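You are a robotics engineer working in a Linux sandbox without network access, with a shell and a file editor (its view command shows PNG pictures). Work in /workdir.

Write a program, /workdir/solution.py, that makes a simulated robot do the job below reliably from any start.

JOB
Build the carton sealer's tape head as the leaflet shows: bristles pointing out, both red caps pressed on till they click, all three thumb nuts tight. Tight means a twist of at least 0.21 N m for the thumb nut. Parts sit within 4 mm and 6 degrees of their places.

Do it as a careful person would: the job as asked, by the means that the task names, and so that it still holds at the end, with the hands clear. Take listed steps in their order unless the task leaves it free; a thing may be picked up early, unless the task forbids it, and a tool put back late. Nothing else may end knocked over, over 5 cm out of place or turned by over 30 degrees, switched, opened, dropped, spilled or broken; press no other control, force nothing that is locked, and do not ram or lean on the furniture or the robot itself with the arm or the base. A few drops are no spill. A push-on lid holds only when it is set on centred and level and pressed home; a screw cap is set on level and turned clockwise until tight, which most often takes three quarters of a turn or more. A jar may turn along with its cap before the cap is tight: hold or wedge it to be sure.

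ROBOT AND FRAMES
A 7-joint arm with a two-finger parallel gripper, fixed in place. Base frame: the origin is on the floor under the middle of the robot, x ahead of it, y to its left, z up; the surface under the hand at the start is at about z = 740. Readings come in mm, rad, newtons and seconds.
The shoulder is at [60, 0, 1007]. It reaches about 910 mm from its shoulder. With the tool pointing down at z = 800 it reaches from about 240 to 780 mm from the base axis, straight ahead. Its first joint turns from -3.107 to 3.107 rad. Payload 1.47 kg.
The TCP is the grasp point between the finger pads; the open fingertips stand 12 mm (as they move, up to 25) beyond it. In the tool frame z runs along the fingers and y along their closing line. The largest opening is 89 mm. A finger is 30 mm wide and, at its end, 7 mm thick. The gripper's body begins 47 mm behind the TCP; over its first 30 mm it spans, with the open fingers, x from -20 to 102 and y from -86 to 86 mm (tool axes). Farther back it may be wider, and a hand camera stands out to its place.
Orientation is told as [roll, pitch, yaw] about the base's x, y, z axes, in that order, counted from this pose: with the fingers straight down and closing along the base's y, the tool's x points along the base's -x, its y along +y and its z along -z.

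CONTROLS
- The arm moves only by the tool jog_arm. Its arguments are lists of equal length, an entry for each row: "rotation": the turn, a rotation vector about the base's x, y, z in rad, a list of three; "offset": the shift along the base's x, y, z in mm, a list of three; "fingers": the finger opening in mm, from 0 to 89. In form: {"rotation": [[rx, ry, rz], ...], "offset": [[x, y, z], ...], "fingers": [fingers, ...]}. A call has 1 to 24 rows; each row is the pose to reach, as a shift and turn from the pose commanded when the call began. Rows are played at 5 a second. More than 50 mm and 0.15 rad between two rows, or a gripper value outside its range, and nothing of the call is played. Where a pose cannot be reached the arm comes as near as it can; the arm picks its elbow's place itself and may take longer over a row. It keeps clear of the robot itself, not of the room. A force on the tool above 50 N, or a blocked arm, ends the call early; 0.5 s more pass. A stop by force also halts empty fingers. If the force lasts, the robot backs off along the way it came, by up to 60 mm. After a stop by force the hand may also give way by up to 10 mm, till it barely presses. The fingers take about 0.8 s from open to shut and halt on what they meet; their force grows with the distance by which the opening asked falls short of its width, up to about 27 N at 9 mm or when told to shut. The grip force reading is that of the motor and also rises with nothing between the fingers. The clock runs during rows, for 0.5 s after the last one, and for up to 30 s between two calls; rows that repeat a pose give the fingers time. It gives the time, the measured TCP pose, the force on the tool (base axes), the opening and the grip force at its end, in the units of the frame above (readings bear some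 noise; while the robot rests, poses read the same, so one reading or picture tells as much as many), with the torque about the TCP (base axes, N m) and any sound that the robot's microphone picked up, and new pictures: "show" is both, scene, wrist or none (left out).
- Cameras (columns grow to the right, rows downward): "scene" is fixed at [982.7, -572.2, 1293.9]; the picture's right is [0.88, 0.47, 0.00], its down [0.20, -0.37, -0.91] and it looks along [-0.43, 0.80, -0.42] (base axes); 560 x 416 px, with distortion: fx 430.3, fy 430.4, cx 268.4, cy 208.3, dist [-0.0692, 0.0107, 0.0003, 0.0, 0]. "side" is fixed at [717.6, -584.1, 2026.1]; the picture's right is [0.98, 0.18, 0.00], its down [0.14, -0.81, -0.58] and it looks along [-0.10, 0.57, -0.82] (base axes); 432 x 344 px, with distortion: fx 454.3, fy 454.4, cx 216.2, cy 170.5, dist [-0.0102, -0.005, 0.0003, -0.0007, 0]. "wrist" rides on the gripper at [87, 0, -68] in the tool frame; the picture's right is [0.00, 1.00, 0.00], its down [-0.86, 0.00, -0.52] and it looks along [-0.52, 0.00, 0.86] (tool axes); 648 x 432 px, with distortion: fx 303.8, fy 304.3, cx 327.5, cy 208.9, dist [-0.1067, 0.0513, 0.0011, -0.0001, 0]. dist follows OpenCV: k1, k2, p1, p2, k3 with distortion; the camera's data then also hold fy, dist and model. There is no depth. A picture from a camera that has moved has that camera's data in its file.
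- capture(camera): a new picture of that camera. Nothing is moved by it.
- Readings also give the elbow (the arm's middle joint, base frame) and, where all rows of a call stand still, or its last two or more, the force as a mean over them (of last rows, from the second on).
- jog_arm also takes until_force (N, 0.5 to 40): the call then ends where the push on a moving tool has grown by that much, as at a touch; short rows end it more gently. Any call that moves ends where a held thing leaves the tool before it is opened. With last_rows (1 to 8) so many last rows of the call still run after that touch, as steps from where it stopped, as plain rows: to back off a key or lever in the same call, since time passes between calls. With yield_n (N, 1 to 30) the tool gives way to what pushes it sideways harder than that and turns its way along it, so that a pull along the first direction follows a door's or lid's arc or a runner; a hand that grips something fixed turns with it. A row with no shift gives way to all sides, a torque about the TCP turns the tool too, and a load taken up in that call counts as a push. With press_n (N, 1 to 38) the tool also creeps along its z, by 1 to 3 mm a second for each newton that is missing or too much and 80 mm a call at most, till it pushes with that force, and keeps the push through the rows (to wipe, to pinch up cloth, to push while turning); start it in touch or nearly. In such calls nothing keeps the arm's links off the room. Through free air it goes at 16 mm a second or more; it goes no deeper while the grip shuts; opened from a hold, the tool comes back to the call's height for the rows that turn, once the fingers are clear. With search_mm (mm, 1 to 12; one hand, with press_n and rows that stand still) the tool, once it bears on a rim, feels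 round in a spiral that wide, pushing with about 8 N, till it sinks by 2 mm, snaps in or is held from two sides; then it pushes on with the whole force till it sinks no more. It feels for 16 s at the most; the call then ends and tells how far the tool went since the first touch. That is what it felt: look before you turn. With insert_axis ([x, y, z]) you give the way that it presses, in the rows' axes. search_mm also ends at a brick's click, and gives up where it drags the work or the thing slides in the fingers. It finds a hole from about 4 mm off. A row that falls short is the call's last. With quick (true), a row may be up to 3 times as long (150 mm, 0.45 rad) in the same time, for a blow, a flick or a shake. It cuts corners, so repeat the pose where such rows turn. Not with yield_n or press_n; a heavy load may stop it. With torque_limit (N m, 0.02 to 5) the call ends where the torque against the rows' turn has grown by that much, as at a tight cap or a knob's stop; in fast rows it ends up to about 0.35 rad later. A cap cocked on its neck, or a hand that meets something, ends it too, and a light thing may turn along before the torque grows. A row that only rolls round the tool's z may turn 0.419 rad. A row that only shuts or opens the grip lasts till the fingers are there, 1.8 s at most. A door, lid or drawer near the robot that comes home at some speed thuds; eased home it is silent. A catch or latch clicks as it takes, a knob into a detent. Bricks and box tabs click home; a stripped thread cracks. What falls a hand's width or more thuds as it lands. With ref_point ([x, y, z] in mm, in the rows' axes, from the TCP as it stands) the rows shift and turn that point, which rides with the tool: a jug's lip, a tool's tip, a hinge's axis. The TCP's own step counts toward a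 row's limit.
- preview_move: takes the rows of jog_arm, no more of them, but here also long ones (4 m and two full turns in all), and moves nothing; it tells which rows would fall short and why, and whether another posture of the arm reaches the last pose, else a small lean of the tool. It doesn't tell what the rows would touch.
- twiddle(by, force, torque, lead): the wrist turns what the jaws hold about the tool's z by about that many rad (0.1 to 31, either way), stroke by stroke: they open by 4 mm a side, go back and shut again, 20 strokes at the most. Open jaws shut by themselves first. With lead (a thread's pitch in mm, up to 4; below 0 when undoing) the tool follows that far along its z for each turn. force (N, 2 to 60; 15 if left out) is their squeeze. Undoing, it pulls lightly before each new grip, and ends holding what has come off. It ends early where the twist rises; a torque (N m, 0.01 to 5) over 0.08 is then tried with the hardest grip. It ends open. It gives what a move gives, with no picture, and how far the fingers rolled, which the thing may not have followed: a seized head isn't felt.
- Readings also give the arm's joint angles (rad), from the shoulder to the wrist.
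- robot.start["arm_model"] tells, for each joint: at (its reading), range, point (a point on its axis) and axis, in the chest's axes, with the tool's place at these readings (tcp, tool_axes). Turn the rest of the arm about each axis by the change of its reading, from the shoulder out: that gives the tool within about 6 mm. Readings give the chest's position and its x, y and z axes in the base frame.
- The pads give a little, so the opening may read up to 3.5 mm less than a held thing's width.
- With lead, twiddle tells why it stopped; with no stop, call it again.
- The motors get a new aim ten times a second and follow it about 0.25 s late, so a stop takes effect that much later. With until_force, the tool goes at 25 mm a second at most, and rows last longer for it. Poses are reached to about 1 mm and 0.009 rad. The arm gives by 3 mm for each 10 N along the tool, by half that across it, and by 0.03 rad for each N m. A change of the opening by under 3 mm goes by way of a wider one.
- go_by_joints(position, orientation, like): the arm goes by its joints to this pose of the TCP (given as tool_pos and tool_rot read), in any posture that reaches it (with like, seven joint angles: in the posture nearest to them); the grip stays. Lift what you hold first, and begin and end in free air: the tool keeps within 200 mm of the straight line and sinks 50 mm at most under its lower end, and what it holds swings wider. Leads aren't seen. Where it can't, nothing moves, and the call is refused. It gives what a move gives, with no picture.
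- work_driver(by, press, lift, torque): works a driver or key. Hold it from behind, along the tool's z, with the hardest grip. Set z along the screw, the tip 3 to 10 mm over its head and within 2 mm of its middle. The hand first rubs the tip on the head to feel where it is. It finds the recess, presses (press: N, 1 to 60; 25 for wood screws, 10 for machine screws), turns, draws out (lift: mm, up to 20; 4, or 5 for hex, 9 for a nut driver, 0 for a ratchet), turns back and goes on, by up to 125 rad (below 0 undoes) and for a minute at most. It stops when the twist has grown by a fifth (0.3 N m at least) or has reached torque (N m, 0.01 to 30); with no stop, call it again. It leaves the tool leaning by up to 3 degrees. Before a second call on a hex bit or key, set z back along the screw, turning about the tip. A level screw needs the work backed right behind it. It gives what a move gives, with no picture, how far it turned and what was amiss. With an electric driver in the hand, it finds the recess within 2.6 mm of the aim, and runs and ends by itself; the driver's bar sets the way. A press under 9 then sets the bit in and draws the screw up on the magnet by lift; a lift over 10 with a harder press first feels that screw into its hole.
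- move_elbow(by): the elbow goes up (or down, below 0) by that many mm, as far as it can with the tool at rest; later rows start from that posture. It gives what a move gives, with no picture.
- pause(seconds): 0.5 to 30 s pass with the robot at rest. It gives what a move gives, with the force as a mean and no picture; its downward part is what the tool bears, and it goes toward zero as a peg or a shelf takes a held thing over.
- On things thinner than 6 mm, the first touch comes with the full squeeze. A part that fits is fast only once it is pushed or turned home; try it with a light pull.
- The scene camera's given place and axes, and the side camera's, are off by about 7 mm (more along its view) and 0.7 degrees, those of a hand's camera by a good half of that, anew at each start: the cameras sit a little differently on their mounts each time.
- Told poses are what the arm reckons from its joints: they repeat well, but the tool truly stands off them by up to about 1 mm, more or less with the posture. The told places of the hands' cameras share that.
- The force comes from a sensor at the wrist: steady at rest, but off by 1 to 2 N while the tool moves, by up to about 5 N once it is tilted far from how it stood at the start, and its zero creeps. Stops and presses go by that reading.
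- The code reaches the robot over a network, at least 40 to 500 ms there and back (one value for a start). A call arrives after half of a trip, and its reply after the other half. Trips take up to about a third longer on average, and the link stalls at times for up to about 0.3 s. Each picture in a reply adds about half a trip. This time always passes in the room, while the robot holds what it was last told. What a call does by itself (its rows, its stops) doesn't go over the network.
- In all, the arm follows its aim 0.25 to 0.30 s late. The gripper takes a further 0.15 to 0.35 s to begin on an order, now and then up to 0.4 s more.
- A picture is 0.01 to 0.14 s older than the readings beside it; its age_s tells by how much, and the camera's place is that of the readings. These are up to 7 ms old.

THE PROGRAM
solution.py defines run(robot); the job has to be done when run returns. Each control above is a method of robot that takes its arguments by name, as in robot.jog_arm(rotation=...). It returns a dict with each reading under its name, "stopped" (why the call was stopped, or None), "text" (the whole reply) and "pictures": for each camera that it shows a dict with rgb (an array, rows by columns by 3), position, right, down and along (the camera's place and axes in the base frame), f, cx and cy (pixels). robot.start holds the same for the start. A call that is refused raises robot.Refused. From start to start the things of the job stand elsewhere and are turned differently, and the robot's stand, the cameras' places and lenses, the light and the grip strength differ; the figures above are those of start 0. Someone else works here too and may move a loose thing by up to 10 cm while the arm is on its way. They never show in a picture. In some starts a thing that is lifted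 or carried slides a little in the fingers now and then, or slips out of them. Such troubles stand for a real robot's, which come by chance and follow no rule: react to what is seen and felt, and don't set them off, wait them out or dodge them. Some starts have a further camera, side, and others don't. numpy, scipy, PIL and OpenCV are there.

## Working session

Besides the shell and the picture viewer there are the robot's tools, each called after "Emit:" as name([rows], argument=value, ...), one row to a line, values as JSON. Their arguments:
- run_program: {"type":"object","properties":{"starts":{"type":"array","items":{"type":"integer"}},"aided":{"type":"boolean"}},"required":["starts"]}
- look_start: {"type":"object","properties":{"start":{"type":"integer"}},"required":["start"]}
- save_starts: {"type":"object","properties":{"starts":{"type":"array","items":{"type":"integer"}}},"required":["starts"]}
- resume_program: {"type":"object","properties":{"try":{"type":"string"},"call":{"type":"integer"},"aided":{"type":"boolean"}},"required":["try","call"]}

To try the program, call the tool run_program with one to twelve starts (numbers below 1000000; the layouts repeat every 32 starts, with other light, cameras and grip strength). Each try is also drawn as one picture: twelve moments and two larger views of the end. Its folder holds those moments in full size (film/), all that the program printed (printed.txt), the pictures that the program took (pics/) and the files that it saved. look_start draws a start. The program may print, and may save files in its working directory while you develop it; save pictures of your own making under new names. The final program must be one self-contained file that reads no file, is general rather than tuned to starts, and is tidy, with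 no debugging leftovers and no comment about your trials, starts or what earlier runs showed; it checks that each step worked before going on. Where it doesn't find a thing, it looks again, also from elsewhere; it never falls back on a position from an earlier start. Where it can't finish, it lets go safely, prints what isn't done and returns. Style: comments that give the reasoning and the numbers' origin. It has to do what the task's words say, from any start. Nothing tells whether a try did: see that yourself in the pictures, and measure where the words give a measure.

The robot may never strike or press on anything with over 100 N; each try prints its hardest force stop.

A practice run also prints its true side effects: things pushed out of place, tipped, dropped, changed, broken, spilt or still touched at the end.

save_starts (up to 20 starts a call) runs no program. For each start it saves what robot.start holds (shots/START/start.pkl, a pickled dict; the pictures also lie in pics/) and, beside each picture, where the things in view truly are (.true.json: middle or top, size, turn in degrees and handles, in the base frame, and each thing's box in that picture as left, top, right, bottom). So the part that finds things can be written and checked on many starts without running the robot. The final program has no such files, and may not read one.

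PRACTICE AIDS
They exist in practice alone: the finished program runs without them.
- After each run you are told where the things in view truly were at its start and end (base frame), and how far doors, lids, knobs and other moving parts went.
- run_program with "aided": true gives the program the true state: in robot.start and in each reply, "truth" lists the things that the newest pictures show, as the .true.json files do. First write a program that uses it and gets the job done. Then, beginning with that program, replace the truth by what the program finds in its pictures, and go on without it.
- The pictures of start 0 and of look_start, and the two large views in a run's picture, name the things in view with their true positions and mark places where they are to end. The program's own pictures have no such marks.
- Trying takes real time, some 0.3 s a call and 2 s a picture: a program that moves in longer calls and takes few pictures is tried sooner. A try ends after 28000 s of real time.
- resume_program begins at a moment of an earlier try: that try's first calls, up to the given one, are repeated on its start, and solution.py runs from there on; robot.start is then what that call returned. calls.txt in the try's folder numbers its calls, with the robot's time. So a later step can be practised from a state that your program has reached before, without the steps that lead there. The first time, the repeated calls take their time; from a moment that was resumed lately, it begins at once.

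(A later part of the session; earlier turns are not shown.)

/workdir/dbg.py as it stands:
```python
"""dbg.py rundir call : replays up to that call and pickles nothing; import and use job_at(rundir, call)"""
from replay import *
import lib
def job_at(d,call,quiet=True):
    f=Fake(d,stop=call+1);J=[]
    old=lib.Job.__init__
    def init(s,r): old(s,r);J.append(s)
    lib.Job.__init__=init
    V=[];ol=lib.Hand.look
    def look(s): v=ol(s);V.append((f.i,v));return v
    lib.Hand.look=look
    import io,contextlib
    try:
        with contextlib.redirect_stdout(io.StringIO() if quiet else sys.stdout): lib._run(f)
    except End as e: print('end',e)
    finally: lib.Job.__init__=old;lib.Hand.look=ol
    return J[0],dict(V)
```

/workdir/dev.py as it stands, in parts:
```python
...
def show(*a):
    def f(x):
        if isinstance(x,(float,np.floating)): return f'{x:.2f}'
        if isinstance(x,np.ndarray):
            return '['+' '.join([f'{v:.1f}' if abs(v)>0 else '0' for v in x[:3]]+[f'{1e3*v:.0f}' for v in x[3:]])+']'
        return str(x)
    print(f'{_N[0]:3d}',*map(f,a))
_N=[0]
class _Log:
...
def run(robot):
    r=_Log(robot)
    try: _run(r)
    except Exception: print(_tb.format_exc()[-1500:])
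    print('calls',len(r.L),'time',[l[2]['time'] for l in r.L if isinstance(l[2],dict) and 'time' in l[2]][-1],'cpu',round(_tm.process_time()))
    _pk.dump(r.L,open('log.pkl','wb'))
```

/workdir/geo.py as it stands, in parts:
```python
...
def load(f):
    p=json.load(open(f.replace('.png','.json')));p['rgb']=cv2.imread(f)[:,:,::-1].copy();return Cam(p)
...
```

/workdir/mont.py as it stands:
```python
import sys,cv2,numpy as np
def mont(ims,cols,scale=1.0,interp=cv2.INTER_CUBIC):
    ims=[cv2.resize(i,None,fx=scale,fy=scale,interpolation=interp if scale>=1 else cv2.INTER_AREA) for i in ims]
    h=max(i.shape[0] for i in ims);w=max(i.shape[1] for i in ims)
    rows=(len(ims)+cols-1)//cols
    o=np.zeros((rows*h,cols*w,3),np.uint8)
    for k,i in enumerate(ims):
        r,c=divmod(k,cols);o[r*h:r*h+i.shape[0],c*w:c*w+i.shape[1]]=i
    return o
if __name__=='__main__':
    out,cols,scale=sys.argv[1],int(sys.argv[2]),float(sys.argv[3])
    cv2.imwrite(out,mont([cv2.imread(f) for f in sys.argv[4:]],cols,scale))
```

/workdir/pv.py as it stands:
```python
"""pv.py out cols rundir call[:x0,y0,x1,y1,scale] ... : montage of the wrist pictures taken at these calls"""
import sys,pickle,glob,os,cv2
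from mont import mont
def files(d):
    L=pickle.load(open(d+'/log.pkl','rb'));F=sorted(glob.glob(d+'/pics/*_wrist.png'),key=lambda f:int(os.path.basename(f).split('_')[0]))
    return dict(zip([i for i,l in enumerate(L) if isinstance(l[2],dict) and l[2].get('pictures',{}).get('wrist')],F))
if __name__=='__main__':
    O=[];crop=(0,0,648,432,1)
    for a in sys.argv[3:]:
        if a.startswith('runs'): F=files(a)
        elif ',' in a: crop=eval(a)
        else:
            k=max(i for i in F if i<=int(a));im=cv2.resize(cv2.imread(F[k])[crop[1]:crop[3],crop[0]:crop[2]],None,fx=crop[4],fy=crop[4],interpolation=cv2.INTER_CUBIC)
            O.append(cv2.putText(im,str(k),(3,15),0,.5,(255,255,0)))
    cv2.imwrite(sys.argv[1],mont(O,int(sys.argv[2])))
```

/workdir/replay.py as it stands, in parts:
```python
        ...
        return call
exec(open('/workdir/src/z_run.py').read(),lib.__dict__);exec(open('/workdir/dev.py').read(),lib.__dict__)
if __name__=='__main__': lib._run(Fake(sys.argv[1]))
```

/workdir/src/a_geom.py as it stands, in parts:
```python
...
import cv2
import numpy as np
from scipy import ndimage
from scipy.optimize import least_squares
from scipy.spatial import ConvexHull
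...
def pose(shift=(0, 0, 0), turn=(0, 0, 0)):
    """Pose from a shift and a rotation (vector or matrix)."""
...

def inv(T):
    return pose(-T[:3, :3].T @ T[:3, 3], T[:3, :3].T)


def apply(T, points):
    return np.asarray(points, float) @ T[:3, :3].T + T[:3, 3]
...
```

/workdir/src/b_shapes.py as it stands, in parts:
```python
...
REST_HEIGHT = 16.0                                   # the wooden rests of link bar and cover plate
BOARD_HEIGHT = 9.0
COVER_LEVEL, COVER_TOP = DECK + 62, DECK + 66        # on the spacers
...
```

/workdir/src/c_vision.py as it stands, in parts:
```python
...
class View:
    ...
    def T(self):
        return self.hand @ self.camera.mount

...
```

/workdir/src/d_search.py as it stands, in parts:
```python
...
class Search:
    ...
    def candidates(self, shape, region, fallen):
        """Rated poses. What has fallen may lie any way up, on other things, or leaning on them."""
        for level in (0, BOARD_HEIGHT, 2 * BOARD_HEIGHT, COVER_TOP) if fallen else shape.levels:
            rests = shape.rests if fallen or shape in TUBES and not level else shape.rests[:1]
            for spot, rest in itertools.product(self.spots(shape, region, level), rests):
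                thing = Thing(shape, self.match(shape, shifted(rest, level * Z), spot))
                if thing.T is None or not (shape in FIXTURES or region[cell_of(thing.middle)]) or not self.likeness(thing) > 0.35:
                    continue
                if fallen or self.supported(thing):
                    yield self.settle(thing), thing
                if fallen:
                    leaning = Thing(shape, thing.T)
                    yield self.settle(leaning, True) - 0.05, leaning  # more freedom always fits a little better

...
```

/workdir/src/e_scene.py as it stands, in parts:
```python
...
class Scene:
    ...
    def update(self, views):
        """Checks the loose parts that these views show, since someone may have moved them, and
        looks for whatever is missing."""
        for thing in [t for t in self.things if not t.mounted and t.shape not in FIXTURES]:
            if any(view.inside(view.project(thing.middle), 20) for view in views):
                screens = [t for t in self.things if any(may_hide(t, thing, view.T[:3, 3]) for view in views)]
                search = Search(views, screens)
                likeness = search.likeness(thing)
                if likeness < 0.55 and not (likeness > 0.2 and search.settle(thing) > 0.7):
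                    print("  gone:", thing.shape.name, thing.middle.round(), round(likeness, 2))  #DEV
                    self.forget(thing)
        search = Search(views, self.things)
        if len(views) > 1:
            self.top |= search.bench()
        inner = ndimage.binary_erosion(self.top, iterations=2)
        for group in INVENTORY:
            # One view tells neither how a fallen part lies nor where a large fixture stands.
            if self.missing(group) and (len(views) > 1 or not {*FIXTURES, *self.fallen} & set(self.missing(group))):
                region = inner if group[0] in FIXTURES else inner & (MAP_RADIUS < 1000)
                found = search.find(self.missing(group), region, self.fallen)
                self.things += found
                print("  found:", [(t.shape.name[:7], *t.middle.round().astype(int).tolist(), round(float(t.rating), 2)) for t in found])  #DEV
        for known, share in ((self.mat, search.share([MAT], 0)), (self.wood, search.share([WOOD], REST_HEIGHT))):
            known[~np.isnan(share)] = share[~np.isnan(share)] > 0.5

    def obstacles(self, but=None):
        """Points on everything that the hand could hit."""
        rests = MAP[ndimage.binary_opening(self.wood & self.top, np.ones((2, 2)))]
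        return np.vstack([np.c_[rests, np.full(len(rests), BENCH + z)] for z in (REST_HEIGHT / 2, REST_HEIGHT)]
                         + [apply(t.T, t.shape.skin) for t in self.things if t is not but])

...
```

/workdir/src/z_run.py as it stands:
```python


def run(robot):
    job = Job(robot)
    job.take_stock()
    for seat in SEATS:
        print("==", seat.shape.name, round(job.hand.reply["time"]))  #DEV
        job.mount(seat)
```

```bash
cd /workdir; python3 - <<'EOF'
import re
def sub(f,a,b,n=1):
    s=open(f).read(); assert a in s,(f,a); open(f,'w').write(s.replace(a,b,n))
sub('src/a_geom.py','''def inv(T):
    return pose(-T[:3, :3].T @ T[:3, 3], T[:3, :3].T)


''','')
sub('src/a_geom.py','import numpy as np\n','import numpy as np\nfrom numpy.linalg import inv\n')
sub('src/e_scene.py','''        """Points on everything that the hand could hit."""''','''        """Points on everything that the hand could hit. The wooden rests are taken 3 mm low, as
        the fingertips have to come within 1 mm of them for the link bar."""''')
sub('src/e_scene.py','(REST_HEIGHT / 2, REST_HEIGHT)]','(REST_HEIGHT / 2, REST_HEIGHT - 3)]')
sub('src/d_search.py','(0, BOARD_HEIGHT, 2 * BOARD_HEIGHT, COVER_TOP)','(0, BOARD_HEIGHT, REST_HEIGHT, COVER_TOP)')
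sub('src/e_scene.py','print("  gone:"','show("  gone:"')
sub('src/e_scene.py','print("  found:"','show("  found:"')
sub('dev.py',"    print(f'{_N[0]:3d}',*map(f,a))\n","    _print(f'{_N[0]:3d}',*map(f,a),file=_OUT[0],flush=True)\nimport builtins as _b\n_print=_b.print;_OUT=[None]\ndef print(*a,**k):\n    _print(*a,**k)\n    if _OUT[0]: _print('>>',*a,file=_OUT[0],flush=True)\n")
sub('dev.py',"    r=_Log(robot)\n","    r=_Log(robot);_OUT[0]=open('log.txt','w')\n")
sub('dev.py',"[-1500:]","[-700:]")
sub('src/z_run.py','print("==",','show("==",')
EOF
cat > ed.py <<'EOF'
def sub(f,a,b,n=1):
    f='/workdir/'+f; s=open(f).read(); assert a in s,(f,a); assert n!=1 or s.count(a)==1,('many',a); open(f,'w').write(s.replace(a,b))
EOF
python3 build.py
```

```text
1533 lines
```

Emit:
run_program(starts=[3,2,14,4,5,1])

```text
start 3: the program ran to its end; ended at 1707 s after 788 calls; force stops 0; side effects: none; picture: runs/010_start3/film.png
truly, at the start (base frame, mm): tape head side plate middle [484.0, -65.0, 784.0], turned -95.0 degrees; black spacer middle [550.0, 293.0, 771.0], turned 13.0 degrees; black spacer middle [362.0, 247.0, 780.0], turned 91.0 degrees; black spacer middle [368.0, -1.0, 771.0], turned 8.0 degrees; white guide roller middle [667.0, 254.0, 767.0], turned 25.0 degrees; white guide roller middle [458.0, 165.0, 767.0], turned 15.0 degrees; knurled brass roller middle [588.0, 247.0, 767.0], turned -23.0 degrees; yellow swing arm middle [321.0, -542.0, 775.0], turned -12.0 degrees; orange rubber roller middle [239.0, 117.0, 765.0], turned 90.0 degrees; yellow swing arm middle [362.0, -259.0, 775.0], turned -84.0 degrees; orange rubber roller middle [405.0, 138.0, 774.0], turned -114.0 degrees; black link bar middle [278.0, -6.0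, 759.0], turned -88.0 degrees; blue tape brush middle [328.0, -409.0, 770.0], turned -147.0 degrees; cover plate middle [548.0, -368.0, 772.0], turned -109.0 degrees; red retaining cap middle [571.0, 104.0, 748.0], turned 64.0 degrees; red retaining cap middle [632.0, 88.0, 748.0], turned -62.0 degrees
truly, at the end (base frame, mm): tape head side plate middle [485.0, -65.0, 784.0], turned -95.0 degrees; black spacer middle [519.0, -178.0, 780.0], turned -92.0 degrees; black spacer middle [481.0, -65.0, 780.0], turned 44.0 degrees; black spacer middle [539.0, 41.0, 780.0], turned 56.0 degrees; white guide roller middle [519.0, -140.0, 782.0], turned -59.0 degrees; white guide roller middle [532.0, 3.0, 782.0], turned -6.0 degrees; knurled brass roller middle [526.0, -68.0, 782.0], turned -12.0 degrees; yellow swing arm middle [452.0, -131.0, 784.0], turned -149.0 degrees; orange rubber roller middle [413.0, -154.0, 782.0], turned 48.0 degrees; yellow swing arm middle [465.0, 5.0, 784.0], turned 139.0 degrees; orange rubber roller middle [431.0, 35.0, 782.0], turned -176.0 degrees; black link bar middle [451.0, -62.0, 760.0], turned -95.0 degrees; blue tape brush middle [424.0, -60.0, 779.0], turned -96.0 degrees; cover plate middle [485.0, -65.0, 827.0], turned -95.0 degrees; red retaining cap middle [431.0, 35.0, 816.0], turned 58.0 degrees; red retaining cap middle [414.0, -154.0, 816.0], turned -98.0 degrees
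cover plate: the side plate is not where it was
cover plate: the side plate is not where it was
cover plate: the side plate is not where it was
cover plate: the side plate is not where it was
cover plate: the side plate is not where it was
thumb nut: it does not run down its stud (the twist at the wrist rose to the torque asked for)
thumb nut: it does not go onto its pin
thumb nut: it does not go onto its pin
thumb nut: it does not go onto its pin
thumb nut: it does not go onto its pin
thumb nut: it does not go onto its pin
thumb nut: it does not go onto its pin
Traceback (most recent call last):
  File "solution.py", line 1530, in run
    try: _run(r)
         ~~~~^^^
  File "solution.py", line 1495, in run
    job.mount(seat)
    ~~~~~~~~~^^^^^^
  File "solution.py", line 1476, in mount
    self.fit_on(seat)
    ~~~~~~~~~~~^^^^^^
  File "solution.py", line 1410, in fit_on
    self.thread_on(seat)
    ~~~~~~~~~~~~~~^^^^^^
  File "solution.py", line 1349, in thread_on
    raise Trouble("it does not go onto its pin")
<run_path>.Trouble: it does not go onto its pin

calls 789 time 1706.9 cpu 218

start 2: the program ran to its end; ended at 1285 s after 378 calls; force stops 0; side effects: none; picture: runs/010_start2/film.png
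truly, at the start (base frame, mm): tape head side plate middle [519.0, 21.0, 784.0], turned -90.0 degrees; black spacer middle [338.0, 335.0, 771.0], turned -44.0 degrees; black spacer middle [305.0, 118.0, 771.0], turned -131.0 degrees; black spacer middle [394.0, 130.0, 771.0], turned -105.0 degrees; white guide roller middle [640.0, 229.0, 767.0], turned 140.0 degrees; white guide roller middle [512.0, 494.0, 767.0], turned -51.0 degrees; knurled brass roller middle [410.0, 81.0, 767.0], turned 175.0 degrees; yellow swing arm middle [371.0, -435.0, 775.0], turned -116.0 degrees; orange rubber roller middle [323.0, 202.0, 758.0], turned 85.0 degrees; yellow swing arm middle [427.0, -229.0, 775.0], turned -27.0 degrees; orange rubber roller middle [320.0, 404.0, 765.0], turned 151.0 degrees; black link bar middle [345.0, 24.0, 759.0], turned -91.0 degrees; blue tape brush middle [402.0, -141.0, 770.0], turned 21.0 degrees; cover plate middle [602.0, -444.0, 756.0], turned -30.0 degrees; red retaining cap middle [576.0, 353.0, 748.0], turned -130.0 degrees; red retaining cap middle [572.0, 270.0, 748.0], turned -170.0 degrees
truly, at the end (base frame, mm): tape head side plate middle [519.0, 21.0, 784.0], turned -90.0 degrees; black spacer middle [516.0, 22.0, 780.0], turned -91.0 degrees; black spacer middle [564.0, -89.0, 780.0], turned 129.0 degrees; black spacer middle [564.0, 131.0, 780.0], turned -54.0 degrees; white guide roller middle [561.0, 93.0, 782.0], turned 131.0 degrees; white guide roller middle [561.0, -51.0, 782.0], turned -150.0 degrees; knurled brass roller middle [561.0, 21.0, 782.0], turned 107.0 degrees; yellow swing arm middle [493.0, -47.0, 784.0], turned -145.0 degrees; orange rubber roller middle [456.0, -73.0, 782.0], turned 38.0 degrees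; yellow swing arm middle [493.0, 90.0, 784.0], turned 145.0 degrees; orange rubber roller middle [456.0, 116.0, 782.0], turned 105.0 degrees; black link bar middle [485.0, 21.0, 760.0], turned -90.0 degrees; blue tape brush middle [458.0, 21.0, 779.0], turned -90.0 degrees; cover plate middle [519.0, 22.0, 827.0], turned -90.0 degrees; red retaining cap middle [456.0, -73.0, 816.0], turned -175.0 degrees; red retaining cap middle [456.0, 116.0, 816.0], turned 178.0 degrees
white roller: it slipped out of the fingers
thumb nut: the fingers shut to 0 mm, not 29
thumb nut: stopped in row 14: the held thing left the tool; the commanded pose is now the measured one
calls 379 time 1284.3 cpu 171

start 14: the program ran to its end; ended at 724 s after 290 calls; force stops 0; side effects: none; picture: runs/010_start14/film.png
truly, at the start (base frame, mm): tape head side plate middle [634.0, 185.0, 784.0], turned 142.0 degrees; black spacer middle [433.0, 409.0, 771.0], turned -161.0 degrees; black spacer middle [105.0, 450.0, 771.0], turned 64.0 degrees; black spacer middle [436.0, 53.0, 771.0], turned -55.0 degrees; white guide roller middle [283.0, 239.0, 767.0], turned -93.0 degrees; white guide roller middle [550.0, 394.0, 767.0], turned -129.0 degrees; knurled brass roller middle [192.0, 412.0, 776.0], turned -129.0 degrees; yellow swing arm middle [664.0, -127.0, 775.0], turned -119.0 degrees; orange rubber roller middle [462.0, 652.0, 765.0], turned 138.0 degrees; yellow swing arm middle [614.0, -7.0, 775.0], turned -26.0 degrees; orange rubber roller middle [339.0, 178.0, 765.0], turned -22.0 degrees; black link bar middle [492.0, 115.0, 759.0], turned -80.0 degrees; blue tape brush middle [749.0, -58.0, 770.0], turned 164.0 degrees; cover plate middle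 [913.0, 23.0, 771.0], turned -7.0 degrees; red retaining cap middle [181.0, 503.0, 748.0], turned -117.0 degrees; red retaining cap middle [419.0, 532.0, 748.0], turned 141.0 degrees
truly, at the end (base frame, mm): tape head side plate middle [634.0, 185.0, 784.0], turned 142.0 degrees; black spacer middle [433.0, 409.0, 771.0], turned -161.0 degrees; black spacer middle [105.0, 450.0, 771.0], turned 64.0 degrees; black spacer middle [436.0, 53.0, 771.0], turned -55.0 degrees; white guide roller middle [283.0, 239.0, 767.0], turned -93.0 degrees; white guide roller middle [550.0, 394.0, 767.0], turned -129.0 degrees; knurled brass roller middle [192.0, 412.0, 776.0], turned -129.0 degrees; yellow swing arm middle [597.0, 248.0, 784.0], turned 87.0 degrees; orange rubber roller middle [600.0, 293.0, 782.0], turned 108.0 degrees; yellow swing arm middle [704.0, 165.0, 784.0], turned 18.0 degrees; orange rubber roller middle [747.0, 179.0, 782.0], turned -25.0 degrees; black link bar middle [656.0, 212.0, 760.0], turned -38.0 degrees; blue tape brush middle [672.0, 234.0, 779.0], turned 142.0 degrees; cover plate middle [913.0, 23.0, 771.0], turned -7.0 degrees; red retaining cap middle [181.0, 503.0, 748.0], turned -117.0 degrees; red retaining cap middle [97.0, 543.0, 748.0], turned -138.0 degrees
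Traceback (most recent call last):
  File "solution.py", line 1530, in run
    try: _run(r)
         ~~~~^^^
  File "solution.py", line 1495, in run
    job.mount(seat)
    ~~~~~~~~~^^^^^^
  File "solution.py", line 1487, in mount
    raise Trouble("it could not be stood up within reach")
<run_path>.Trouble: it could not be stood up within reach

calls 291 time 724.0 cpu 208

start 4: the program ran to its end; ended at 585 s after 271 calls; force stops 0; side effects: none; picture: runs/010_start4/film.png
truly, at the start (base frame, mm): tape head side plate middle [531.0, -114.0, 784.0], turned 34.0 degrees; black spacer middle [414.0, 175.0, 780.0], turned 176.0 degrees; black spacer middle [312.0, 157.0, 771.0], turned -22.0 degrees; black spacer middle [415.0, 99.0, 780.0], turned 107.0 degrees; white guide roller middle [373.0, 110.0, 776.0], turned -79.0 degrees; white guide roller middle [313.0, 289.0, 767.0], turned 159.0 degrees; knurled brass roller middle [461.0, 163.0, 776.0], turned 104.0 degrees; yellow swing arm middle [412.0, -388.0, 775.0], turned -137.0 degrees; orange rubber roller middle [409.0, 344.0, 765.0], turned 175.0 degrees; yellow swing arm middle [363.0, -517.0, 775.0], turned -91.0 degrees; orange rubber roller middle [313.0, -1.0, 765.0], turned 37.0 degrees; black link bar middle [342.0, -240.0, 759.0], turned -92.0 degrees; blue tape brush middle [314.0, -641.0, 770.0], turned 138.0 degrees; cover plate middle [571.0, -437.0, 772.0], turned 95.0 degrees; red retaining cap middle [645.0, 61.0, 748.0], turned -130.0 degrees; red retaining cap middle [542.0, 171.0, 748.0], turned -77.0 degrees
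truly, at the end (base frame, mm): tape head side plate middle [531.0, -114.0, 784.0], turned 34.0 degrees; black spacer middle [597.0, -15.0, 780.0], turned 148.0 degrees; black spacer middle [533.0, -117.0, 780.0], turned -8.0 degrees; black spacer middle [415.0, -139.0, 780.0], turned 85.0 degrees; white guide roller middle [448.0, -120.0, 782.0], turned -100.0 degrees; white guide roller middle [568.0, -39.0, 782.0], turned 151.0 degrees; knurled brass roller middle [508.0, -79.0, 782.0], turned 102.0 degrees; yellow swing arm middle [491.0, -174.0, 784.0], turned -90.0 degrees; orange rubber roller middle [644.0, -112.0, 782.0], turned 120.0 degrees; yellow swing arm middle [602.0, -97.0, 784.0], turned -20.0 degrees; orange rubber roller middle [491.0, -218.0, 782.0], turned 11.0 degrees; black link bar middle [551.0, -141.0, 760.0], turned 34.0 degrees; blue tape brush middle [566.0, -165.0, 779.0], turned 34.0 degrees; cover plate middle [424.0, -431.0, 756.0], turned -60.0 degrees; red retaining cap middle [491.0, -219.0, 816.0], turned -148.0 degrees; red retaining cap middle [644.0, -112.0, 816.0], turned -122.0 degrees
cover plate: the side plate is not where it was
cover plate: stopped in row 8: the held thing left the tool; the commanded pose is now the measured one

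  File "solution.py", line 1141, in views_round
    return self.views_from([unpolar(bearing + aside / near, near - back, 930, 0, tilt - back / 350)
           ~~~~~~~~~~~~~~~^^^^^^^^^^^^^^^^^^^^^^^^^^^^^^^^^^^^^^^^^^^^^^^^^^^^^^^^^^^^^^^^^^^^^^^^^
                            for aside, back in ((-110, 30), (0, 130), (110, 30))])
                            ^^^^^^^^^^^^^^^^^^^^^^^^^^^^^^^^^^^^^^^^^^^^^^^^^^^^^^
  File "solution.py", line 1125, in views_from
    self.travel(within_reach(T), OPEN)
    ~~~~~~~~~~~^^^^^^^^^^^^^^^^^^^^^^^
  File "solution.py", line 1117, in travel
    raise Trouble(hand.stopped or "the arm fell short on its way")
<run_path>.Trouble: the arm fell short on its way

calls 272 time 584.8 cpu 132

start 5: the program ran to its end; ended at 497 s after 262 calls; force stops 0; side effects: none; picture: runs/010_start5/film.png
truly, at the start (base frame, mm): tape head side plate middle [582.0, 215.0, 784.0], turned -50.0 degrees; black spacer middle [433.0, 549.0, 771.0], turned 177.0 degrees; black spacer middle [707.0, 251.0, 771.0], turned -16.0 degrees; black spacer middle [541.0, 603.0, 771.0], turned -112.0 degrees; white guide roller middle [436.0, 202.0, 767.0], turned -168.0 degrees; white guide roller middle [238.0, 272.0, 767.0], turned 108.0 degrees; knurled brass roller middle [480.0, 172.0, 767.0], turned 127.0 degrees; yellow swing arm middle [635.0, -13.0, 775.0], turned -160.0 degrees; orange rubber roller middle [254.0, 518.0, 765.0], turned -65.0 degrees; yellow swing arm middle [799.0, -74.0, 775.0], turned 148.0 degrees; orange rubber roller middle [452.0, 362.0, 758.0], turned 134.0 degrees; black link bar middle [492.0, 69.0, 759.0], turned -50.0 degrees; blue tape brush middle [743.0, 95.0, 770.0], turned 70.0 degrees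; cover plate middle [955.0, 29.0, 768.0], turned 96.0 degrees; red retaining cap middle [227.0, 602.0, 748.0], turned 41.0 degrees; red retaining cap middle [314.0, 498.0, 748.0], turned 48.0 degrees
truly, at the end (base frame, mm): tape head side plate middle [582.0, 215.0, 784.0], turned -50.0 degrees; black spacer middle [433.0, 549.0, 771.0], turned 177.0 degrees; black spacer middle [707.0, 251.0, 771.0], turned -16.0 degrees; black spacer middle [541.0, 603.0, 771.0], turned -112.0 degrees; white guide roller middle [436.0, 202.0, 767.0], turned -168.0 degrees; white guide roller middle [238.0, 272.0, 767.0], turned 108.0 degrees; knurled brass roller middle [480.0, 172.0, 767.0], turned 127.0 degrees; yellow swing arm middle [518.0, 250.0, 784.0], turned -175.0 degrees; orange rubber roller middle [254.0, 518.0, 765.0], turned -65.0 degrees; yellow swing arm middle [606.0, 146.0, 784.0], turned -105.0 degrees; orange rubber roller middle [452.0, 362.0, 758.0], turned 134.0 degrees; black link bar middle [556.0, 194.0, 761.0], turned -50.0 degrees; blue tape brush middle [117.0, 508.0, 770.0], turned 150.0 degrees; cover plate middle [955.0, 29.0, 768.0], turned 96.0 degrees; red retaining cap middle [227.0, 602.0, 748.0], turned 41.0 degrees; red retaining cap middle [314.0, 498.0, 748.0], turned 48.0 degrees
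swing arm: it cannot be made out in the fingers
Traceback (most recent call last):
  File "solution.py", line 1530, in run
    try: _run(r)
         ~~~~^^^
  File "solution.py", line 1495, in run
    job.mount(seat)
    ~~~~~~~~~^^^^^^
  File "solution.py", line 1487, in mount
    raise Trouble("it could not be stood up within reach")
<run_path>.Trouble: it could not be stood up within reach

calls 263 time 496.7 cpu 106

start 1: the program ran to its end; ended at 904 s after 468 calls; force stops 0; side effects: none; picture: runs/010_start1/film.png
truly, at the start (base frame, mm): tape head side plate middle [502.0, 373.0, 784.0], turned 124.0 degrees; black spacer middle [137.0, 448.0, 771.0], turned 52.0 degrees; black spacer middle [166.0, 424.0, 771.0], turned -72.0 degrees; black spacer middle [186.0, 614.0, 780.0], turned -57.0 degrees; white guide roller middle [617.0, 460.0, 767.0], turned -173.0 degrees; white guide roller middle [44.0, 615.0, 751.0], turned 47.0 degrees; knurled brass roller middle [90.0, 740.0, 767.0], turned 176.0 degrees; yellow swing arm middle [527.0, 142.0, 775.0], turned -29.0 degrees; orange rubber roller middle [224.0, 685.0, 765.0], turned -159.0 degrees; yellow swing arm middle [693.0, 174.0, 775.0], turned 147.0 degrees; orange rubber roller middle [355.0, 647.0, 765.0], turned 101.0 degrees; black link bar middle [367.0, 293.0, 759.0], turned -61.0 degrees; blue tape brush middle [657.0, 11.0, 770.0], turned 93.0 degrees; cover plate middle [866.0, 200.0, 770.0], turned 124.0 degrees; red retaining cap middle [395.0, 612.0, 748.0], turned -39.0 degrees; red retaining cap middle [346.0, 758.0, 748.0], turned -164.0 degrees
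truly, at the end (base frame, mm): tape head side plate middle [502.0, 373.0, 784.0], turned 124.0 degrees; black spacer middle [404.0, 438.0, 780.0], turned 24.0 degrees; black spacer middle [528.0, 257.0, 780.0], turned -104.0 degrees; black spacer middle [505.0, 374.0, 780.0], turned -88.0 degrees; white guide roller middle [508.0, 290.0, 782.0], turned -120.0 degrees; white guide roller middle [427.0, 409.0, 782.0], turned -51.0 degrees; knurled brass roller middle [468.0, 349.0, 782.0], turned 129.0 degrees; yellow swing arm middle [563.0, 333.0, 784.0], turned 0.0 degrees; orange rubber roller middle [502.0, 486.0, 782.0], turned -143.0 degrees; yellow swing arm middle [486.0, 444.0, 784.0], turned 69.0 degrees; orange rubber roller middle [608.0, 333.0, 782.0], turned 66.0 degrees; black link bar middle [531.0, 392.0, 760.0], turned -55.0 degrees; blue tape brush middle [553.0, 408.0, 779.0], turned 125.0 degrees; cover plate middle [620.0, 115.0, 756.0], turned 179.0 degrees; red retaining cap middle [608.0, 333.0, 816.0], turned -160.0 degrees; red retaining cap middle [502.0, 486.0, 816.0], turned 171.0 degrees
white roller: none is in sight
cover plate: the side plate is not where it was
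cover plate: the side plate is not where it was
cover plate: the side plate is not where it was
cover plate: the side plate is not where it was
cover plate: the side plate is not where it was
cover plate: the side plate is not where it was
cover plate: the side plate is not where it was
t recent call last):
  File "solution.py", line 1530, in run
    try: _run(r)
         ~~~~^^^
  File "solution.py", line 1495, in run
    job.mount(seat)
    ~~~~~~~~~^^^^^^
  File "solution.py", line 1476, in mount
    self.fit_on(seat)
    ~~~~~~~~~~~^^^^^^
  File "solution.py", line 1410, in fit_on
    self.thread_on(seat)
    ~~~~~~~~~~~~~~^^^^^^
  File "solution.py", line 1340, in thread_on
    self.line_up(seat)
    ~~~~~~~~~~~~^^^^^^
  File "solution.py", line 1327, in line_up
    self.sight_head(view)
    ~~~~~~~~~~~~~~~^^^^^^
  File "solution.py", line 1301, in sight_head
    raise Trouble("the side plate is not where it was")
<run_path>.Trouble: the side plate is not where it was

calls 469 time 904.0 cpu 165
```

```bash
cd /workdir; echo S2; sed -n '/== cover/,$p' runs/010_start2/log.txt | cut -c1-140 | grep -v "   arm"; echo S3;  sed -n '/== cover/,$p' runs/010_start3/log.txt | cut -c1-140 | grep -v -E "   arm|close look|gripped|shut|plan" | head -80
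```

```text
S2
269 == cover plate 602
271 close look True [-0.1 0.5 0.4 1 2 0]
271 plan True [-0.6 693.5 775.4 -2 0 524] [0.0 507.7 846.4 -2 0 -1195] 39.60 12.56 7.31
274 shut 21.60 21.60 24.00 [0.4 -0.1 0.1]
275 gripped 0.98 [-0.1 -0.3 0.2 0 -2 1]
278   held 0.99 [0.1 0.0 0.1 1 4 1]
278   plate 1.00 [0.3 -0.0 -0.0 -0 0 -0]
278  error [-0.4 0.1 -19.8 1 5 -5]
280   held 0.99 [0.0 -0.0 0.0 0 1 0]
280   plate 1.00 [0.1 -0.0 -0.0 -0 0 -2]
280  error [0.2 0.0 -0.1 7 0 2]
281 entry True -5.00 [0.3 -0.4 -2.4]
282 down -1.50 [-0.9 -0.4 2.3] 
285   plate 0.99 [-0.2 -0.2 -0.3 0 -0 1]
285 seated True 0.99 [-0.4 0.5 0.3 1 1 -2]
285 == thumb nut 635
287 close look True [-0.0 -0.1 -0.0 -0 0 -0]
287 plan True [0.1 579.9 770.8 0 -0 -262] [0.3 521.5 844.7 0 -0 -262] 47.20 16.69 4.34
289 shut 0.00 29.20 17.70 [0 -0.5 0]
289 TROUBLE [0.1 579.9 770.8 0 -0 -262] 647.80
>> thumb nut: the fingers shut to 0 mm, not 29
297   gone: thumb nut [635.0 78.0 747.0] 0.00
297   found: [('thumb n', 631, -14, 747, 0.95)]
299 close look True [0.1 0.2 -0.0 0 0 -0]
299 plan True [0.4 555.6 770.8 0 -0 262] [0.3 521.5 844.7 0 -0 -262] 47.20 16.85 4.34
301 shut 30.10 29.20 24.00 [0.1 -0.6 -0.1]
302 gripped 0.93 [0.4 -0.0 0.1 -2 -0 -0]
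305   held 0.88 [-0.1 0.1 0.0 -0 1 -0]
305   plate 0.94 [0.2 -0.3 0.2 1 -1 1]
305  error [0.3 -0.8 -19.8 0 0 1]
307   held 0.92 [-0.0 0.0 0.1 -0 1 -0]
307   plate 0.97 [-0.3 0.3 -0.0 -0 -0 -0]
307  error [0.2 0.5 -0.5 0 0 1]
308 entry True -5.00 [0.4 -0.3 -0.5]
309 down 8.40 [-0.4 -0.8 0] stopped in row 3: the force on the tool 
310 twiddle [0.2 -0.6 5.3 -5 -6 -12] 18.85 
311 twiddle [-1.1 -0.8 2.7 6 -2 -23] 15.71 
312 twiddle [0.3 -0.6 2.6 -7 -1 57] 3.61 the twist at the wrist rose to the torque asked for
314 twist -0.01 [0.17, -0.01, -0.02] [0.005, 0.0, -2.827] stopped in row 3: the torque grew by the amount asked; the c
315 twist -0.01 [0.11, 0.0, 0.22] [0.005, 0.0, -2.967] 
316 twist -0.01 [0.08, 0.01, -0.15] [0.005, 0.0, -2.972] stopped in row 2: the torque grew by the amount asked; the c
319   plate 0.98 [0.3 0.1 0.2 0 -0 -1]
319 seated True 0.93 [-0.3 -0.0 0.2 0 0 0]
319 == thumb nut 861
321 close look True [-0.0 -0.2 -0.0 -0 -0 -0]
321 plan True [-0.0 570.8 770.8 0 -0 0] [-0.2 511.9 845.4 0 -0 -0] 47.20 16.00 4.06
323 shut 28.80 29.20 23.80 [-0.2 -0.5 0]
324 gripped 0.92 [0.1 0.0 0.1 0 1 -0]
327   held 0.92 [-0.1 0.0 0.0 0 1 -0]
327   plate 0.95 [-0.1 -0.4 -0.2 -1 -0 2]
327  error [-0.3 0.2 -19.8 3 4 -2]
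329   held 0.95 [-0.1 -0.0 0.1 0 2 -0]
329   plate 0.96 [-0.1 0.1 0.1 0 -0 -1]
329  error [0.2 0.1 -0.8 3 -1 6]
330 entry True -5.00 [0.1 -0.6 -0.5]
331 down 8.18 [0.1 -0.5 0.1] stopped in row 3: the force on the tool 
332 twiddle [-0.6 -0.1 5.6 -5 -11 76] 19.02 
333 twiddle [0.2 -0.2 2.5 -14 -8 73] 15.71 
334 twiddle [0.3 -0.7 1.3 -15 -9 59] 3.19 the twist at the wrist rose to the torque asked for
336 twist -0.02 [0.11, 0.02, -0.04] [0.004, 0.021, 2.499] stopped in row 3: the torque grew by the amount asked; the c
337 twist -0.02 [0.11, -0.02, -0.04] [0.004, 0.021, 2.494] stopped in row 4: the torque grew by the amount asked; the c
338 twist -0.02 [0.08, 0.05, 0.0] [0.003, 0.021, 2.487] stopped in row 3: the torque grew by the amount asked; the c
341   plate 0.99 [0.2 -0.2 0.1 -0 0 1]
341 seated True 0.95 [-0.2 -0.1 -0.0 1 -1 0]
341 == thumb nut 1053
343 close look True [-0.3 -0.4 -0.0 0 -0 -0]
343 plan True [0.5 683.2 770.8 0 -0 -262] [0.0 457.0 845.1 0 -0 -262] 47.20 30.00 3.95
345 shut 30.10 29.20 23.60 [0 -0.7 0.2]
346 gripped 0.96 [0.6 -0.6 -0.0 -2 0 -0]
348 SOUND heard thud
348 TROUBLE [0.1 499.0 900.7 1 -8 -256] 1072.60
>> thumb nut: stopped in row 14: the held thing left the tool; the commanded pose is now the measured one
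356   found: [('thumb n', 619, 204, 747, 0.89)]
358 close look True [-0.3 0.1 -0.0 0 0 -0]
358 plan True [0.4 594.8 770.8 0 -0 524] [0.0 457.0 845.1 0 -0 524] 47.20 27.63 3.93
360 shut 29.20 29.20 23.80 [0.2 -0.5 -0.1]
361 gripped 1.00 [0.0 0.3 0.1 -0 1 0]
364   held 0.99 [-0.1 -0.0 0.0 0 1 0]
364   plate 0.95 [-0.2 -0.1 -0.1 0 0 -2]
364  error [-0.1 0.4 -20.1 -2 -6 -1]
366   held 1.00 [-0.1 0.0 0.0 0 1 0]
366   plate 0.98 [-0.0 0.2 -0.0 0 0 -0]
366  error [-0.1 -0.5 0.1 1 7 -1]
367 entry True -5.00 [0.2 -0.1 -0.3]
368 down 8.54 [0.1 -0.3 0.3] stopped in row 3: the force on the tool 
369 twiddle [-0.4 -0.8 5.1 2 9 81] 19.02 
370 twiddle [0.1 -0.6 2.3 10 0 81] 15.71 
371 twiddle [-0.4 -1.0 1.9 15 3 32] 3.19 the twist at the wrist rose to the torque asked for
373 twist -0.03 [0.15, 0.02, 0.04] [-0.009, -0.004, -3.063] stopped in row 3: the torque grew by the amount asked; the c
374 twist -0.03 [0.17, 0.02, -0.03] [-0.009, -0.004, -3.065] stopped in row 3: the torque grew by the amount asked; the c
375 twist -0.03 [0.03, 0.02, 0.14] [-0.005, -0.002, 3.081] 
378   plate 0.97 [0.0 0.1 -0.1 -0 0 0]
378 seated True 0.90 [-0.2 0.0 0.1 -0 1 0]
>> calls 379 time 1284.3 cpu 171
S3
247 == cover plate 533
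255   held 0.94 [-0.0 -0.0 0.0 -0 1 -1]
255   plate 0.00 [0 0 0 0 0 0]
255   plate 0.00 [0 0 0 0 0 0]
255 TROUBLE [-0.1 476.0 888.9 3 -0 -1546] 550.70
>> cover plate: the side plate is not where it was
258 set down [0 0 -0.5 -0 -0 -0] 
274   held 0.94 [0.0 -0.1 -0.0 1 2 -0]
274   plate 0.00 [0 0 0 0 0 0]
274   plate 0.00 [0 0 0 0 0 0]
274 TROUBLE [-0.1 476.7 888.5 -3 0 -1497] 588.90
>> cover plate: the side plate is not where it was
277 set down [0 0 -0.5 -0 0 -0] 
293   held 0.93 [0.0 -0.1 -0.0 1 1 -1]
293   plate 0.00 [0 0 0 0 0 0]
293   plate 0.00 [0 0 0 0 0 0]
293 TROUBLE [-0.1 477.1 889.1 -7 1 -1507] 628.10
>> cover plate: the side plate is not where it was
296 set down [0 0 -0.5 -0 -0 0] 
335   held 0.94 [0.0 -0.1 -0.0 1 1 -1]
335   plate 0.00 [0 0 0 0 0 0]
335   plate 0.00 [0 0 0 0 0 0]
335 TROUBLE [-0.1 477.1 888.0 -5 6 -1507] 706.70
>> cover plate: the side plate is not where it was
338 set down [0 0 -0.5 -0 0 0] 
354   held 0.93 [0.0 -0.1 0.1 2 5 0]
354   plate 0.00 [0 0 0 0 0 0]
354   plate 0.00 [0 0 0 0 0 0]
354 TROUBLE [-0.1 476.8 887.8 -0 -7 -1422] 741.90
>> cover plate: the side plate is not where it was
357 set down [0 0 -0.5 -0 -0 0] 
373   held 0.95 [0.1 -0.1 0.2 3 4 -1]
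373   plate 1.00 [0.2 -0.0 -0.0 0 0 2]
373  error [-0.7 0.2 -19.7 4 4 -3]
375   held 0.95 [0.0 -0.0 -0.0 0 0 0]
375   plate 1.00 [-0.1 0.0 0.0 -0 -0 -2]
375  error [-0.0 -0.2 0.6 -3 3 4]
376 entry True -5.00 [0.2 0.6 -2.2]
377 down -1.50 [-0.9 0.6 2.6] 
380   plate 0.71 [-0.5 0.5 -0.1 1 1 -3]
380 seated True 0.99 [0.8 -0.6 0.4 -1 -0 6]
380 == thumb nut 786
388   held 0.98 [-0.1 -0.0 0.0 -0 1 -0]
388   plate 0.86 [0.1 -0.7 0.2 -0 -1 2]
388  error [0.2 -0.0 -20.0 3 -3 -0]
390   held 0.96 [-0.1 -0.0 0.0 0 1 -0]
390   plate 0.91 [0.3 0.1 0.2 -0 -0 1]
390  error [-0.1 -0.2 0.1 -1 4 -0]
391 entry True -5.00 [0.1 0.4 -0.3]
392 down 8.62 [0 0.3 0.9] stopped in row 3: the force on the tool 
393 twiddle [-0.8 1.0 5.1 -7 -10 7] 18.50 
394 twiddle [-0.5 1.1 2.2 -9 -12 91] 15.36 
395 twiddle [0.9 0.5 1.5 -10 -10 77] 4.50 the twist at the wrist rose to the torque asked for
397 twist 0.00 [-0.02, 0.01, 0.25] [0.005, 0.011, 2.892] 
398 twist 0.00 [-0.02, 0.03, -0.12] [0.006, 0.01, 2.881] stopped in row 2: the torque grew by the amount asked; the c
399 twist 0.00 [-0.08, -0.01, 0.15] [0.005, 0.01, 2.74] 
402   plate 0.86 [0.1 -0.1 0.1 -0 -0 -0]
402 seated True 0.95 [-0.2 -0.1 0.7 1 0 0]
402 == thumb nut 1003
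410   held 1.00 [-0.0 0.1 0.0 0 1 -0]
410   plate 0.97 [0.6 -0.2 -0.2 1 0 1]
410  error [0.2 -0.5 -20.5 5 -2 4]
412   held 0.99 [-0.0 0.0 0.0 0 1 0]
412   plate 0.97 [-0.1 0.1 -0.1 -0 -0 -0]
412  error [0.2 -0.4 0.2 -6 1 -5]
413 entry True -5.00 [0 0.4 -0.2]
414 down 8.61 [0 0.7 0.7] stopped in row 5: the force on the tool 
415 twiddle [0.5 1.3 5.3 -13 -13 -5] 18.33 
416 twiddle [1.0 0.7 2.4 -11 -0 -13] 15.71 
417 twiddle [-0.7 1.8 3.0 -5 6 80] 3.72 the twist at the wrist rose to the torque asked for
417 TROUBLE [-0.4 491.6 848.1 -8 -2 -700] 1186.80
>> thumb nut: it does not run down its stud (the twist at the wrist rose to the torque asked for)
424   found: []
432   held 0.93 [-0.1 0.1 -0.0 0 0 -0]
432   plate 0.89 [-0.0 -0.1 -0.1 0 -0 1]
432  error [-0.2 -0.8 -19.7 -0 1 -1]
434   held 0.91 [0.0 0.0 0.0 -0 -0 0]
434   plate 0.90 [-0.2 -0.1 0.1 0 -0 -1]
434  error [-0.7 0.5 -0.5 -0 1 -1]
435 entry False 1.34 [-0.2 0.3 0.7]
```

```bash
cd /workdir; ls -ld --time-style=full-iso runs/009* runs/010* solution.py | awk '{print $7,$9}'; ls -l --time-style=full-iso runs/010_start*/log.pkl | awk '{print $7,$9}'; grep -n -E "^ *(310|311|312|313) " runs/010_start2/calls.txt | cut -c1-250; sed -n '308,316p' runs/010_start2/calls.txt | cut -c1-200
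python3 - <<'EOF'
import pickle
L=pickle.load(open('/workdir/runs/010_start2/log.pkl','rb'))
for i in (311,312,315): print(L[i][2]['text'])
EOF
echo S14; sed -n '/== red cap/,$p' runs/010_start14/log.txt | cut -c1-140 | grep -E "plan|set down" | head -8; echo S5; sed -n '/== swing/,$p' runs/010_start5/log.txt | cut -c1-140 | grep -v -E "   arm|  plate|close look|shut" | head -60
```

```text
16:28:21.018334705 runs/009_start14
16:41:40.534363927 runs/009_start2
16:30:47.058340043 runs/009_start3
16:37:16.466354276 runs/009_start4
17:11:22.894429071 runs/010_start1
17:06:23.342418122 runs/010_start14
17:32:09.878474647 runs/010_start2
17:42:20.986496983 runs/010_start3
17:04:24.118413765 runs/010_start4
17:00:24.790405018 runs/010_start5
16:47:00.438375619 solution.py
17:10:47.462427776 runs/010_start1/log.pkl
17:05:48.674416855 runs/010_start14/log.pkl
17:31:30.426473205 runs/010_start2/log.pkl
17:41:13.694494523 runs/010_start3/log.pkl
17:03:52.039663020 runs/010_start4/log.pkl
16:59:57.278404012 runs/010_start5/log.pkl
310:310 749.5 s twiddle
311:311 813.3 s twiddle
312:312 848.7 s twiddle
313:313 850.8 s jog_arm
308 682.6 s jog_arm
309 683.9 s jog_arm
310 749.5 s twiddle
311 813.3 s twiddle
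312 848.7 s twiddle
313 850.8 s jog_arm
314 852.0 s jog_arm
315 857.0 s jog_arm
316 858.1 s jog_arm
time: 813.3
tool_pos: [563.5, 131.2, 847.5]
tool_rot: [0.004, -0.001, -0.026]
ft_force: [0.3, -0.6, 0.1]
mean force: [0.15, -0.55, 0.19]
wrist_torque: [0.08, 0.04, -0.01]
opening: 45.2
finger_force: 0.1
joint angles: [1.121, 0.508, -0.956, 1.981, 0.529, 0.918, 3.058]
elbow: [172.0, 134.4, 1248.0]
chest position: [-0.2, 0.1, 1007.1]
chest axes: [[1.0, 0.0, 0.0], [0.0, 1.0, 0.0], [0.0, 0.0, 1.0]]
fingers rolled: 15.708
strokes: 6
time: 848.7
tool_pos: [564.5, 131.4, 847.4]
tool_rot: [0.005, 0.0, -2.825]
ft_force: [-0.1, -0.8, -0.2]
mean force: [-0.07, -0.83, -0.24]
wrist_torque: [0.11, -0.03, -0.01]
opening: 45.5
finger_force: 0.1
joint angles: [0.49, 0.325, -0.25, 1.998, 0.099, 0.829, -0.129]
elbow: [191.0, 55.0, 1267.9]
chest position: [-0.2, 0.1, 1007.1]
chest axes: [[1.0, 0.0, 0.0], [0.0, 1.0, 0.0], [0.0, 0.0, 1.0]]
fingers rolled: 3.613
strokes: 4
stopped: the twist at the wrist rose to the torque asked for
time: 857.0
tool_pos: [564.6, 131.4, 847.3]
tool_rot: [0.005, 0.0, -2.967]
ft_force: [0.1, -0.9, -0.2]
wrist_torque: [0.11, 0.0, 0.22]
opening: 29.5
finger_force: 24.4
joint angles: [0.508, 0.328, -0.267, 1.997, 0.108, 0.831, 0.007]
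elbow: [190.9, 56.8, 1267.9]
joints allow a turn about the tool's z of: [3.665, -3.316]
chest position: [-0.2, 0.1, 1007.1]
chest axes: [[1.0, 0.0, 0.0], [0.0, 1.0, 0.0], [0.0, 0.0, 1.0]]
S14
123 plan False [1.0 641.9 767.6 0 -0 0] [-0.0 540.0 767.6 0 -0 -0] 35.80 22.15 30.00
131 set down [0 -0.0 -0.5 0 -0 -0] 
135 plan False [0.0 539.2 767.1 0 -0 -0] [1.5 545.2 767.6 0 -0 66] 35.80 30.00 30.00
144 set down [0 0 -0.5 0 0 -0] 
148 plan False [1.5 546.4 767.1 0 -0 -0] [1.5 545.2 767.6 0 -0 66] 35.80 30.00 30.00
156 set down [0 0 -0.5 0 -0 -0] 
160 plan False [1.5 545.6 767.1 0 -0 0] [1.5 545.2 767.6 0 -0 66] 35.80 30.00 30.00
168 set down [0 0 -0.5 -0 -0 0] 
S5
 28 == swing arm 53
 30 plan True [0.0 617.6 800.4 0 -0 1309] [0.5 562.8 808.6 -0 -0 594] 40 30.00 9.28
 33 gripped 0.86 [1.0 -0.6 -0.2 0 0 -10]
 36   held 0.87 [-0.1 0.1 0.0 1 -0 2]
 36  error [0.2 -0.7 -19.7 -1 2 1]
 38   held 0.86 [-0.1 0.0 -0.0 -0 1 1]
 38  error [-0.1 0.2 0.0 -2 3 2]
 39 entry True -5.00 [-0.3 -0.1 -0.6]
 40 down -1.50 [-1.3 -1.3 3.3] 
 43 seated True 0.92 [0.1 0.4 0.0 -1 1 -0]
 43 == swing arm 110
 45 plan True [-0.1 781.6 800.8 -113 -421 -263] [0.3 587.0 809.0 399 -173 1164] 40 30.00 5.56
 48 gripped 0.79 [-0.4 -0.5 -0.2 3 -0 -7]
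 51   held 0.33 [-0.0 0.1 -0.0 2 2 -12]
 51   SLID 0.49 [10.4 -0.0 3.7 6 270 -19]
 52 TROUBLE [0.3 586.8 894.8 402 -170 1171] 130.70
>> swing arm: it cannot be made out in the fingers
 55 set down [0.0 0 -0.5 -0 -0 0] 
 65 plan True [1.6 520.0 800.1 -0 0 -0] [0.3 587.9 808.7 -1 0 -320] 40 30.00 9.11
 68 gripped 0.47 [0.1 -0.5 -0.3 -7 -1 3]
 71   held 0.68 [0.4 -0.2 0.3 5 7 12]
 71   SLID 0.91 [1.4 -0.2 0.2 10 37 31]
 71  error [-2.1 0.8 -20.2 -8 42 35]
 73   held 0.87 [0.0 -0.0 -0.1 -0 -0 -1]
 73  error [0.3 -0.7 -0.0 1 1 -1]
 74 entry True -5.00 [-0.3 0.2 -0.8]
 75 down -1.50 [-0.6 0.7 1.7] 
 78 seated True 0.95 [0.6 0.1 0.4 1 3 -3]
 78 == link bar 181
 80 plan True [0.3 406.6 781.5 0 -0 -1175] [0.5 514.0 781.7 0 -0 -1362] 33.80 2.88 3.09
 83 gripped 0.99 [-0.2 0.4 -0.2 -2 -1 -2]
 86   held 0.94 [-0.0 -0.0 0.1 -0 1 -0]
 86  error [-0.4 0.5 -19.1 -6 0 -6]
 88   held 0.96 [-0.0 -0.0 0.1 0 1 0]
 88  error [0.1 -0.8 -0.9 3 6 2]
 89 entry True -5.00 [-0.2 0 -0.4]
 90 down 5.00 [-0.2 0 -0.2] 
 93 seated True 0.99 [-0.4 0.1 -0.1 1 1 -2]
 93 == tape brush 206
 95 plan False [0.1 680.0 803.0 0 0 -496] [1.5 501.8 803.1 -0 0 -422] 61.80 30.00 30.00
 98 gripped 0.67 [-0.3 0.1 -0.5 2 2 -15]
102   held 0.43 [-0.2 0.1 -0.1 0 2 4]
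102   SLID 0.73 [-2.3 0.0 3.0 -1 -34 -13]
104 set down [0 0 -0.5 -0 0 -0] 
108 plan False [1.5 502.0 802.6 0 0 -401] [1.5 501.8 803.1 0 0 -422] 61.80 30.00 30.00
111 gripped 0.75 [-0.0 -0.1 -0.5 -0 0 -14]
114   held 0.72 [-0.1 -0.0 0.1 0 -0 3]
116 set down [0 0 -0.5 -0 0 -0] 
120 plan False [1.5 502.2 802.6 0 0 -418] [1.5 501.8 803.1 -0 -0 -422] 61.80 30.00 30.00
123 gripped 0.74 [0.5 -0.5 -0.3 -1 1 11]
126   held 0.71 [-0.1 -0.0 0.1 1 -0 6]
128 set down [0 0 -0.5 -0 0 0] 
132 plan False [1.5 503.0 802.6 0 0 -433] [1.5 501.8 803.1 0 0 -422] 61.80 30.00 30.00
135 gripped 0.72 [0.1 -0.5 -0.3 -0 -2 -4]
138   held 0.73 [-0.1 0.0 0.1 0 -0 2]
140 set down [0 0 -0.5 -0 0 0] 
144 plan False [1.5 502.0 802.6 0 0 -422] [1.5 501.8 803.1 0 0 -422] 61.80 30.00 30.00
147 gripped 0.72 [0.1 -0.3 -0.4 -1 -2 2]
150   held 0.76 [-0.1 0.0 0.1 -0 -0 1]
152 set down [0 0 -0.5 0 0 -0] 
```

```bash
cd /workdir; python3 pv.py v/a.png 2 runs/010_start3 255 375 runs/010_start5 48 51 68 102; sed -n '/== cover/,$p' runs/010_start4/log.txt | cut -c1-140 | grep -v -E "   arm|File|  \^|~|   self|return" | head -30;python3 - <<'EOF'
import pickle
L=pickle.load(open('/workdir/runs/010_start4/log.pkl','rb'))
print(L[-2][2]['text']);print(L[-1][1]['offset'][-1],L[-1][1]['rotation'][-1]);print(L[-1][2]['text'])
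EOF
```

```text
242 == cover plate 529
244 close look True [-0.0 -0.5 0.1 -1 -5 1]
244 plan True [-0.8 639.5 791.2 3 -0 2356] [-0.2 450.4 846.5 3 1 711] 39.60 30.00 7.29
246 shut 22.00 21.60 27.90 [0 -0.2 -0.2]
247 gripped 0.99 [-0.2 -0.1 0.3 -0 1 -0]
250   held 0.98 [-0.1 -0.0 0.1 0 1 -0]
250   plate 0.00 [0 0 0 0 0 0]
250   plate 0.00 [0 0 0 0 0 0]
250 TROUBLE [-0.2 450.5 888.7 1 4 710] 546.10
>> cover plate: the side plate is not where it was
253 set down [0 0 -0.5 0 -0 0] 
263 close look True [0.7 0.6 -0.0 1 -0 6]
263 plan True [-0.8 564.4 775.6 1 0 -262] [-0.2 450.4 846.5 3 1 708] 39.60 30.00 7.26
265 shut 22.00 21.60 28.10 [0.1 -0.6 -0.6]
266 gripped 0.99 [-0.2 0.3 0.2 -0 -2 -0]
268 TROUBLE [-0.7 542.0 871.4 4 -9 -76] 580.10
>> cover plate: stopped in row 8: the held thing left the tool; the commanded pose is now the measured one
>> 
                            for aside, back in ((-110, 30), (0, 130), (110, 30))])
    raise Trouble(hand.stopped or "the arm fell short on its way")
<run_path>.Trouble: the arm fell short on its way

>> calls 272 time 584.8 cpu 132
time: 583.0
tool_pos: [470.3, -353.2, 920.0]
tool_rot: [-0.002, 0.007, 2.354]
ft_force: [-0.1, -0.2, -0.5]
wrist_torque: [0.05, -0.01, 0.0]
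opening: 8.1
finger_force: 0.0
joint angles: [-0.372, 0.291, -0.375, 1.833, 0.124, 1.031, -0.01]
elbow: [174.9, -66.0, 1273.9]
joints allow a turn about the tool's z of: [3.665, -3.142]
chest position: [0.2, 0.1, 1007.0]
chest axes: [[1.0, 0.0, 0.0], [0.0, 1.0, 0.0], [0.0, 0.0, 1.0]]
[-97.76933823863669, -52.26509917089277, 8.602649959716928] [-0.28529317297004314, -0.24645093950997055, -0.1267391055972143]
time: 584.8
tool_pos: [371.6, -405.9, 928.2]
tool_rot: [-0.004, 0.381, 2.22]
ft_force: [0.1, 0.1, -0.5]
wrist_torque: [-0.01, 0.0, 0.0]
opening: 88.8
finger_force: 0.1
joint angles: [-0.433, -0.035, -0.485, 2.337, -0.031, 0.456, 0.028]
elbow: [83.1, -37.0, 1301.0]
joints allow a turn about the tool's z of: [2.967, -2.967]
chest position: [0.2, 0.2, 1007.0]
chest axes: [[1.0, 0.0, 0.0], [0.0, 1.0, -0.0001], [0.0, 0.0001, 1.0]]
```

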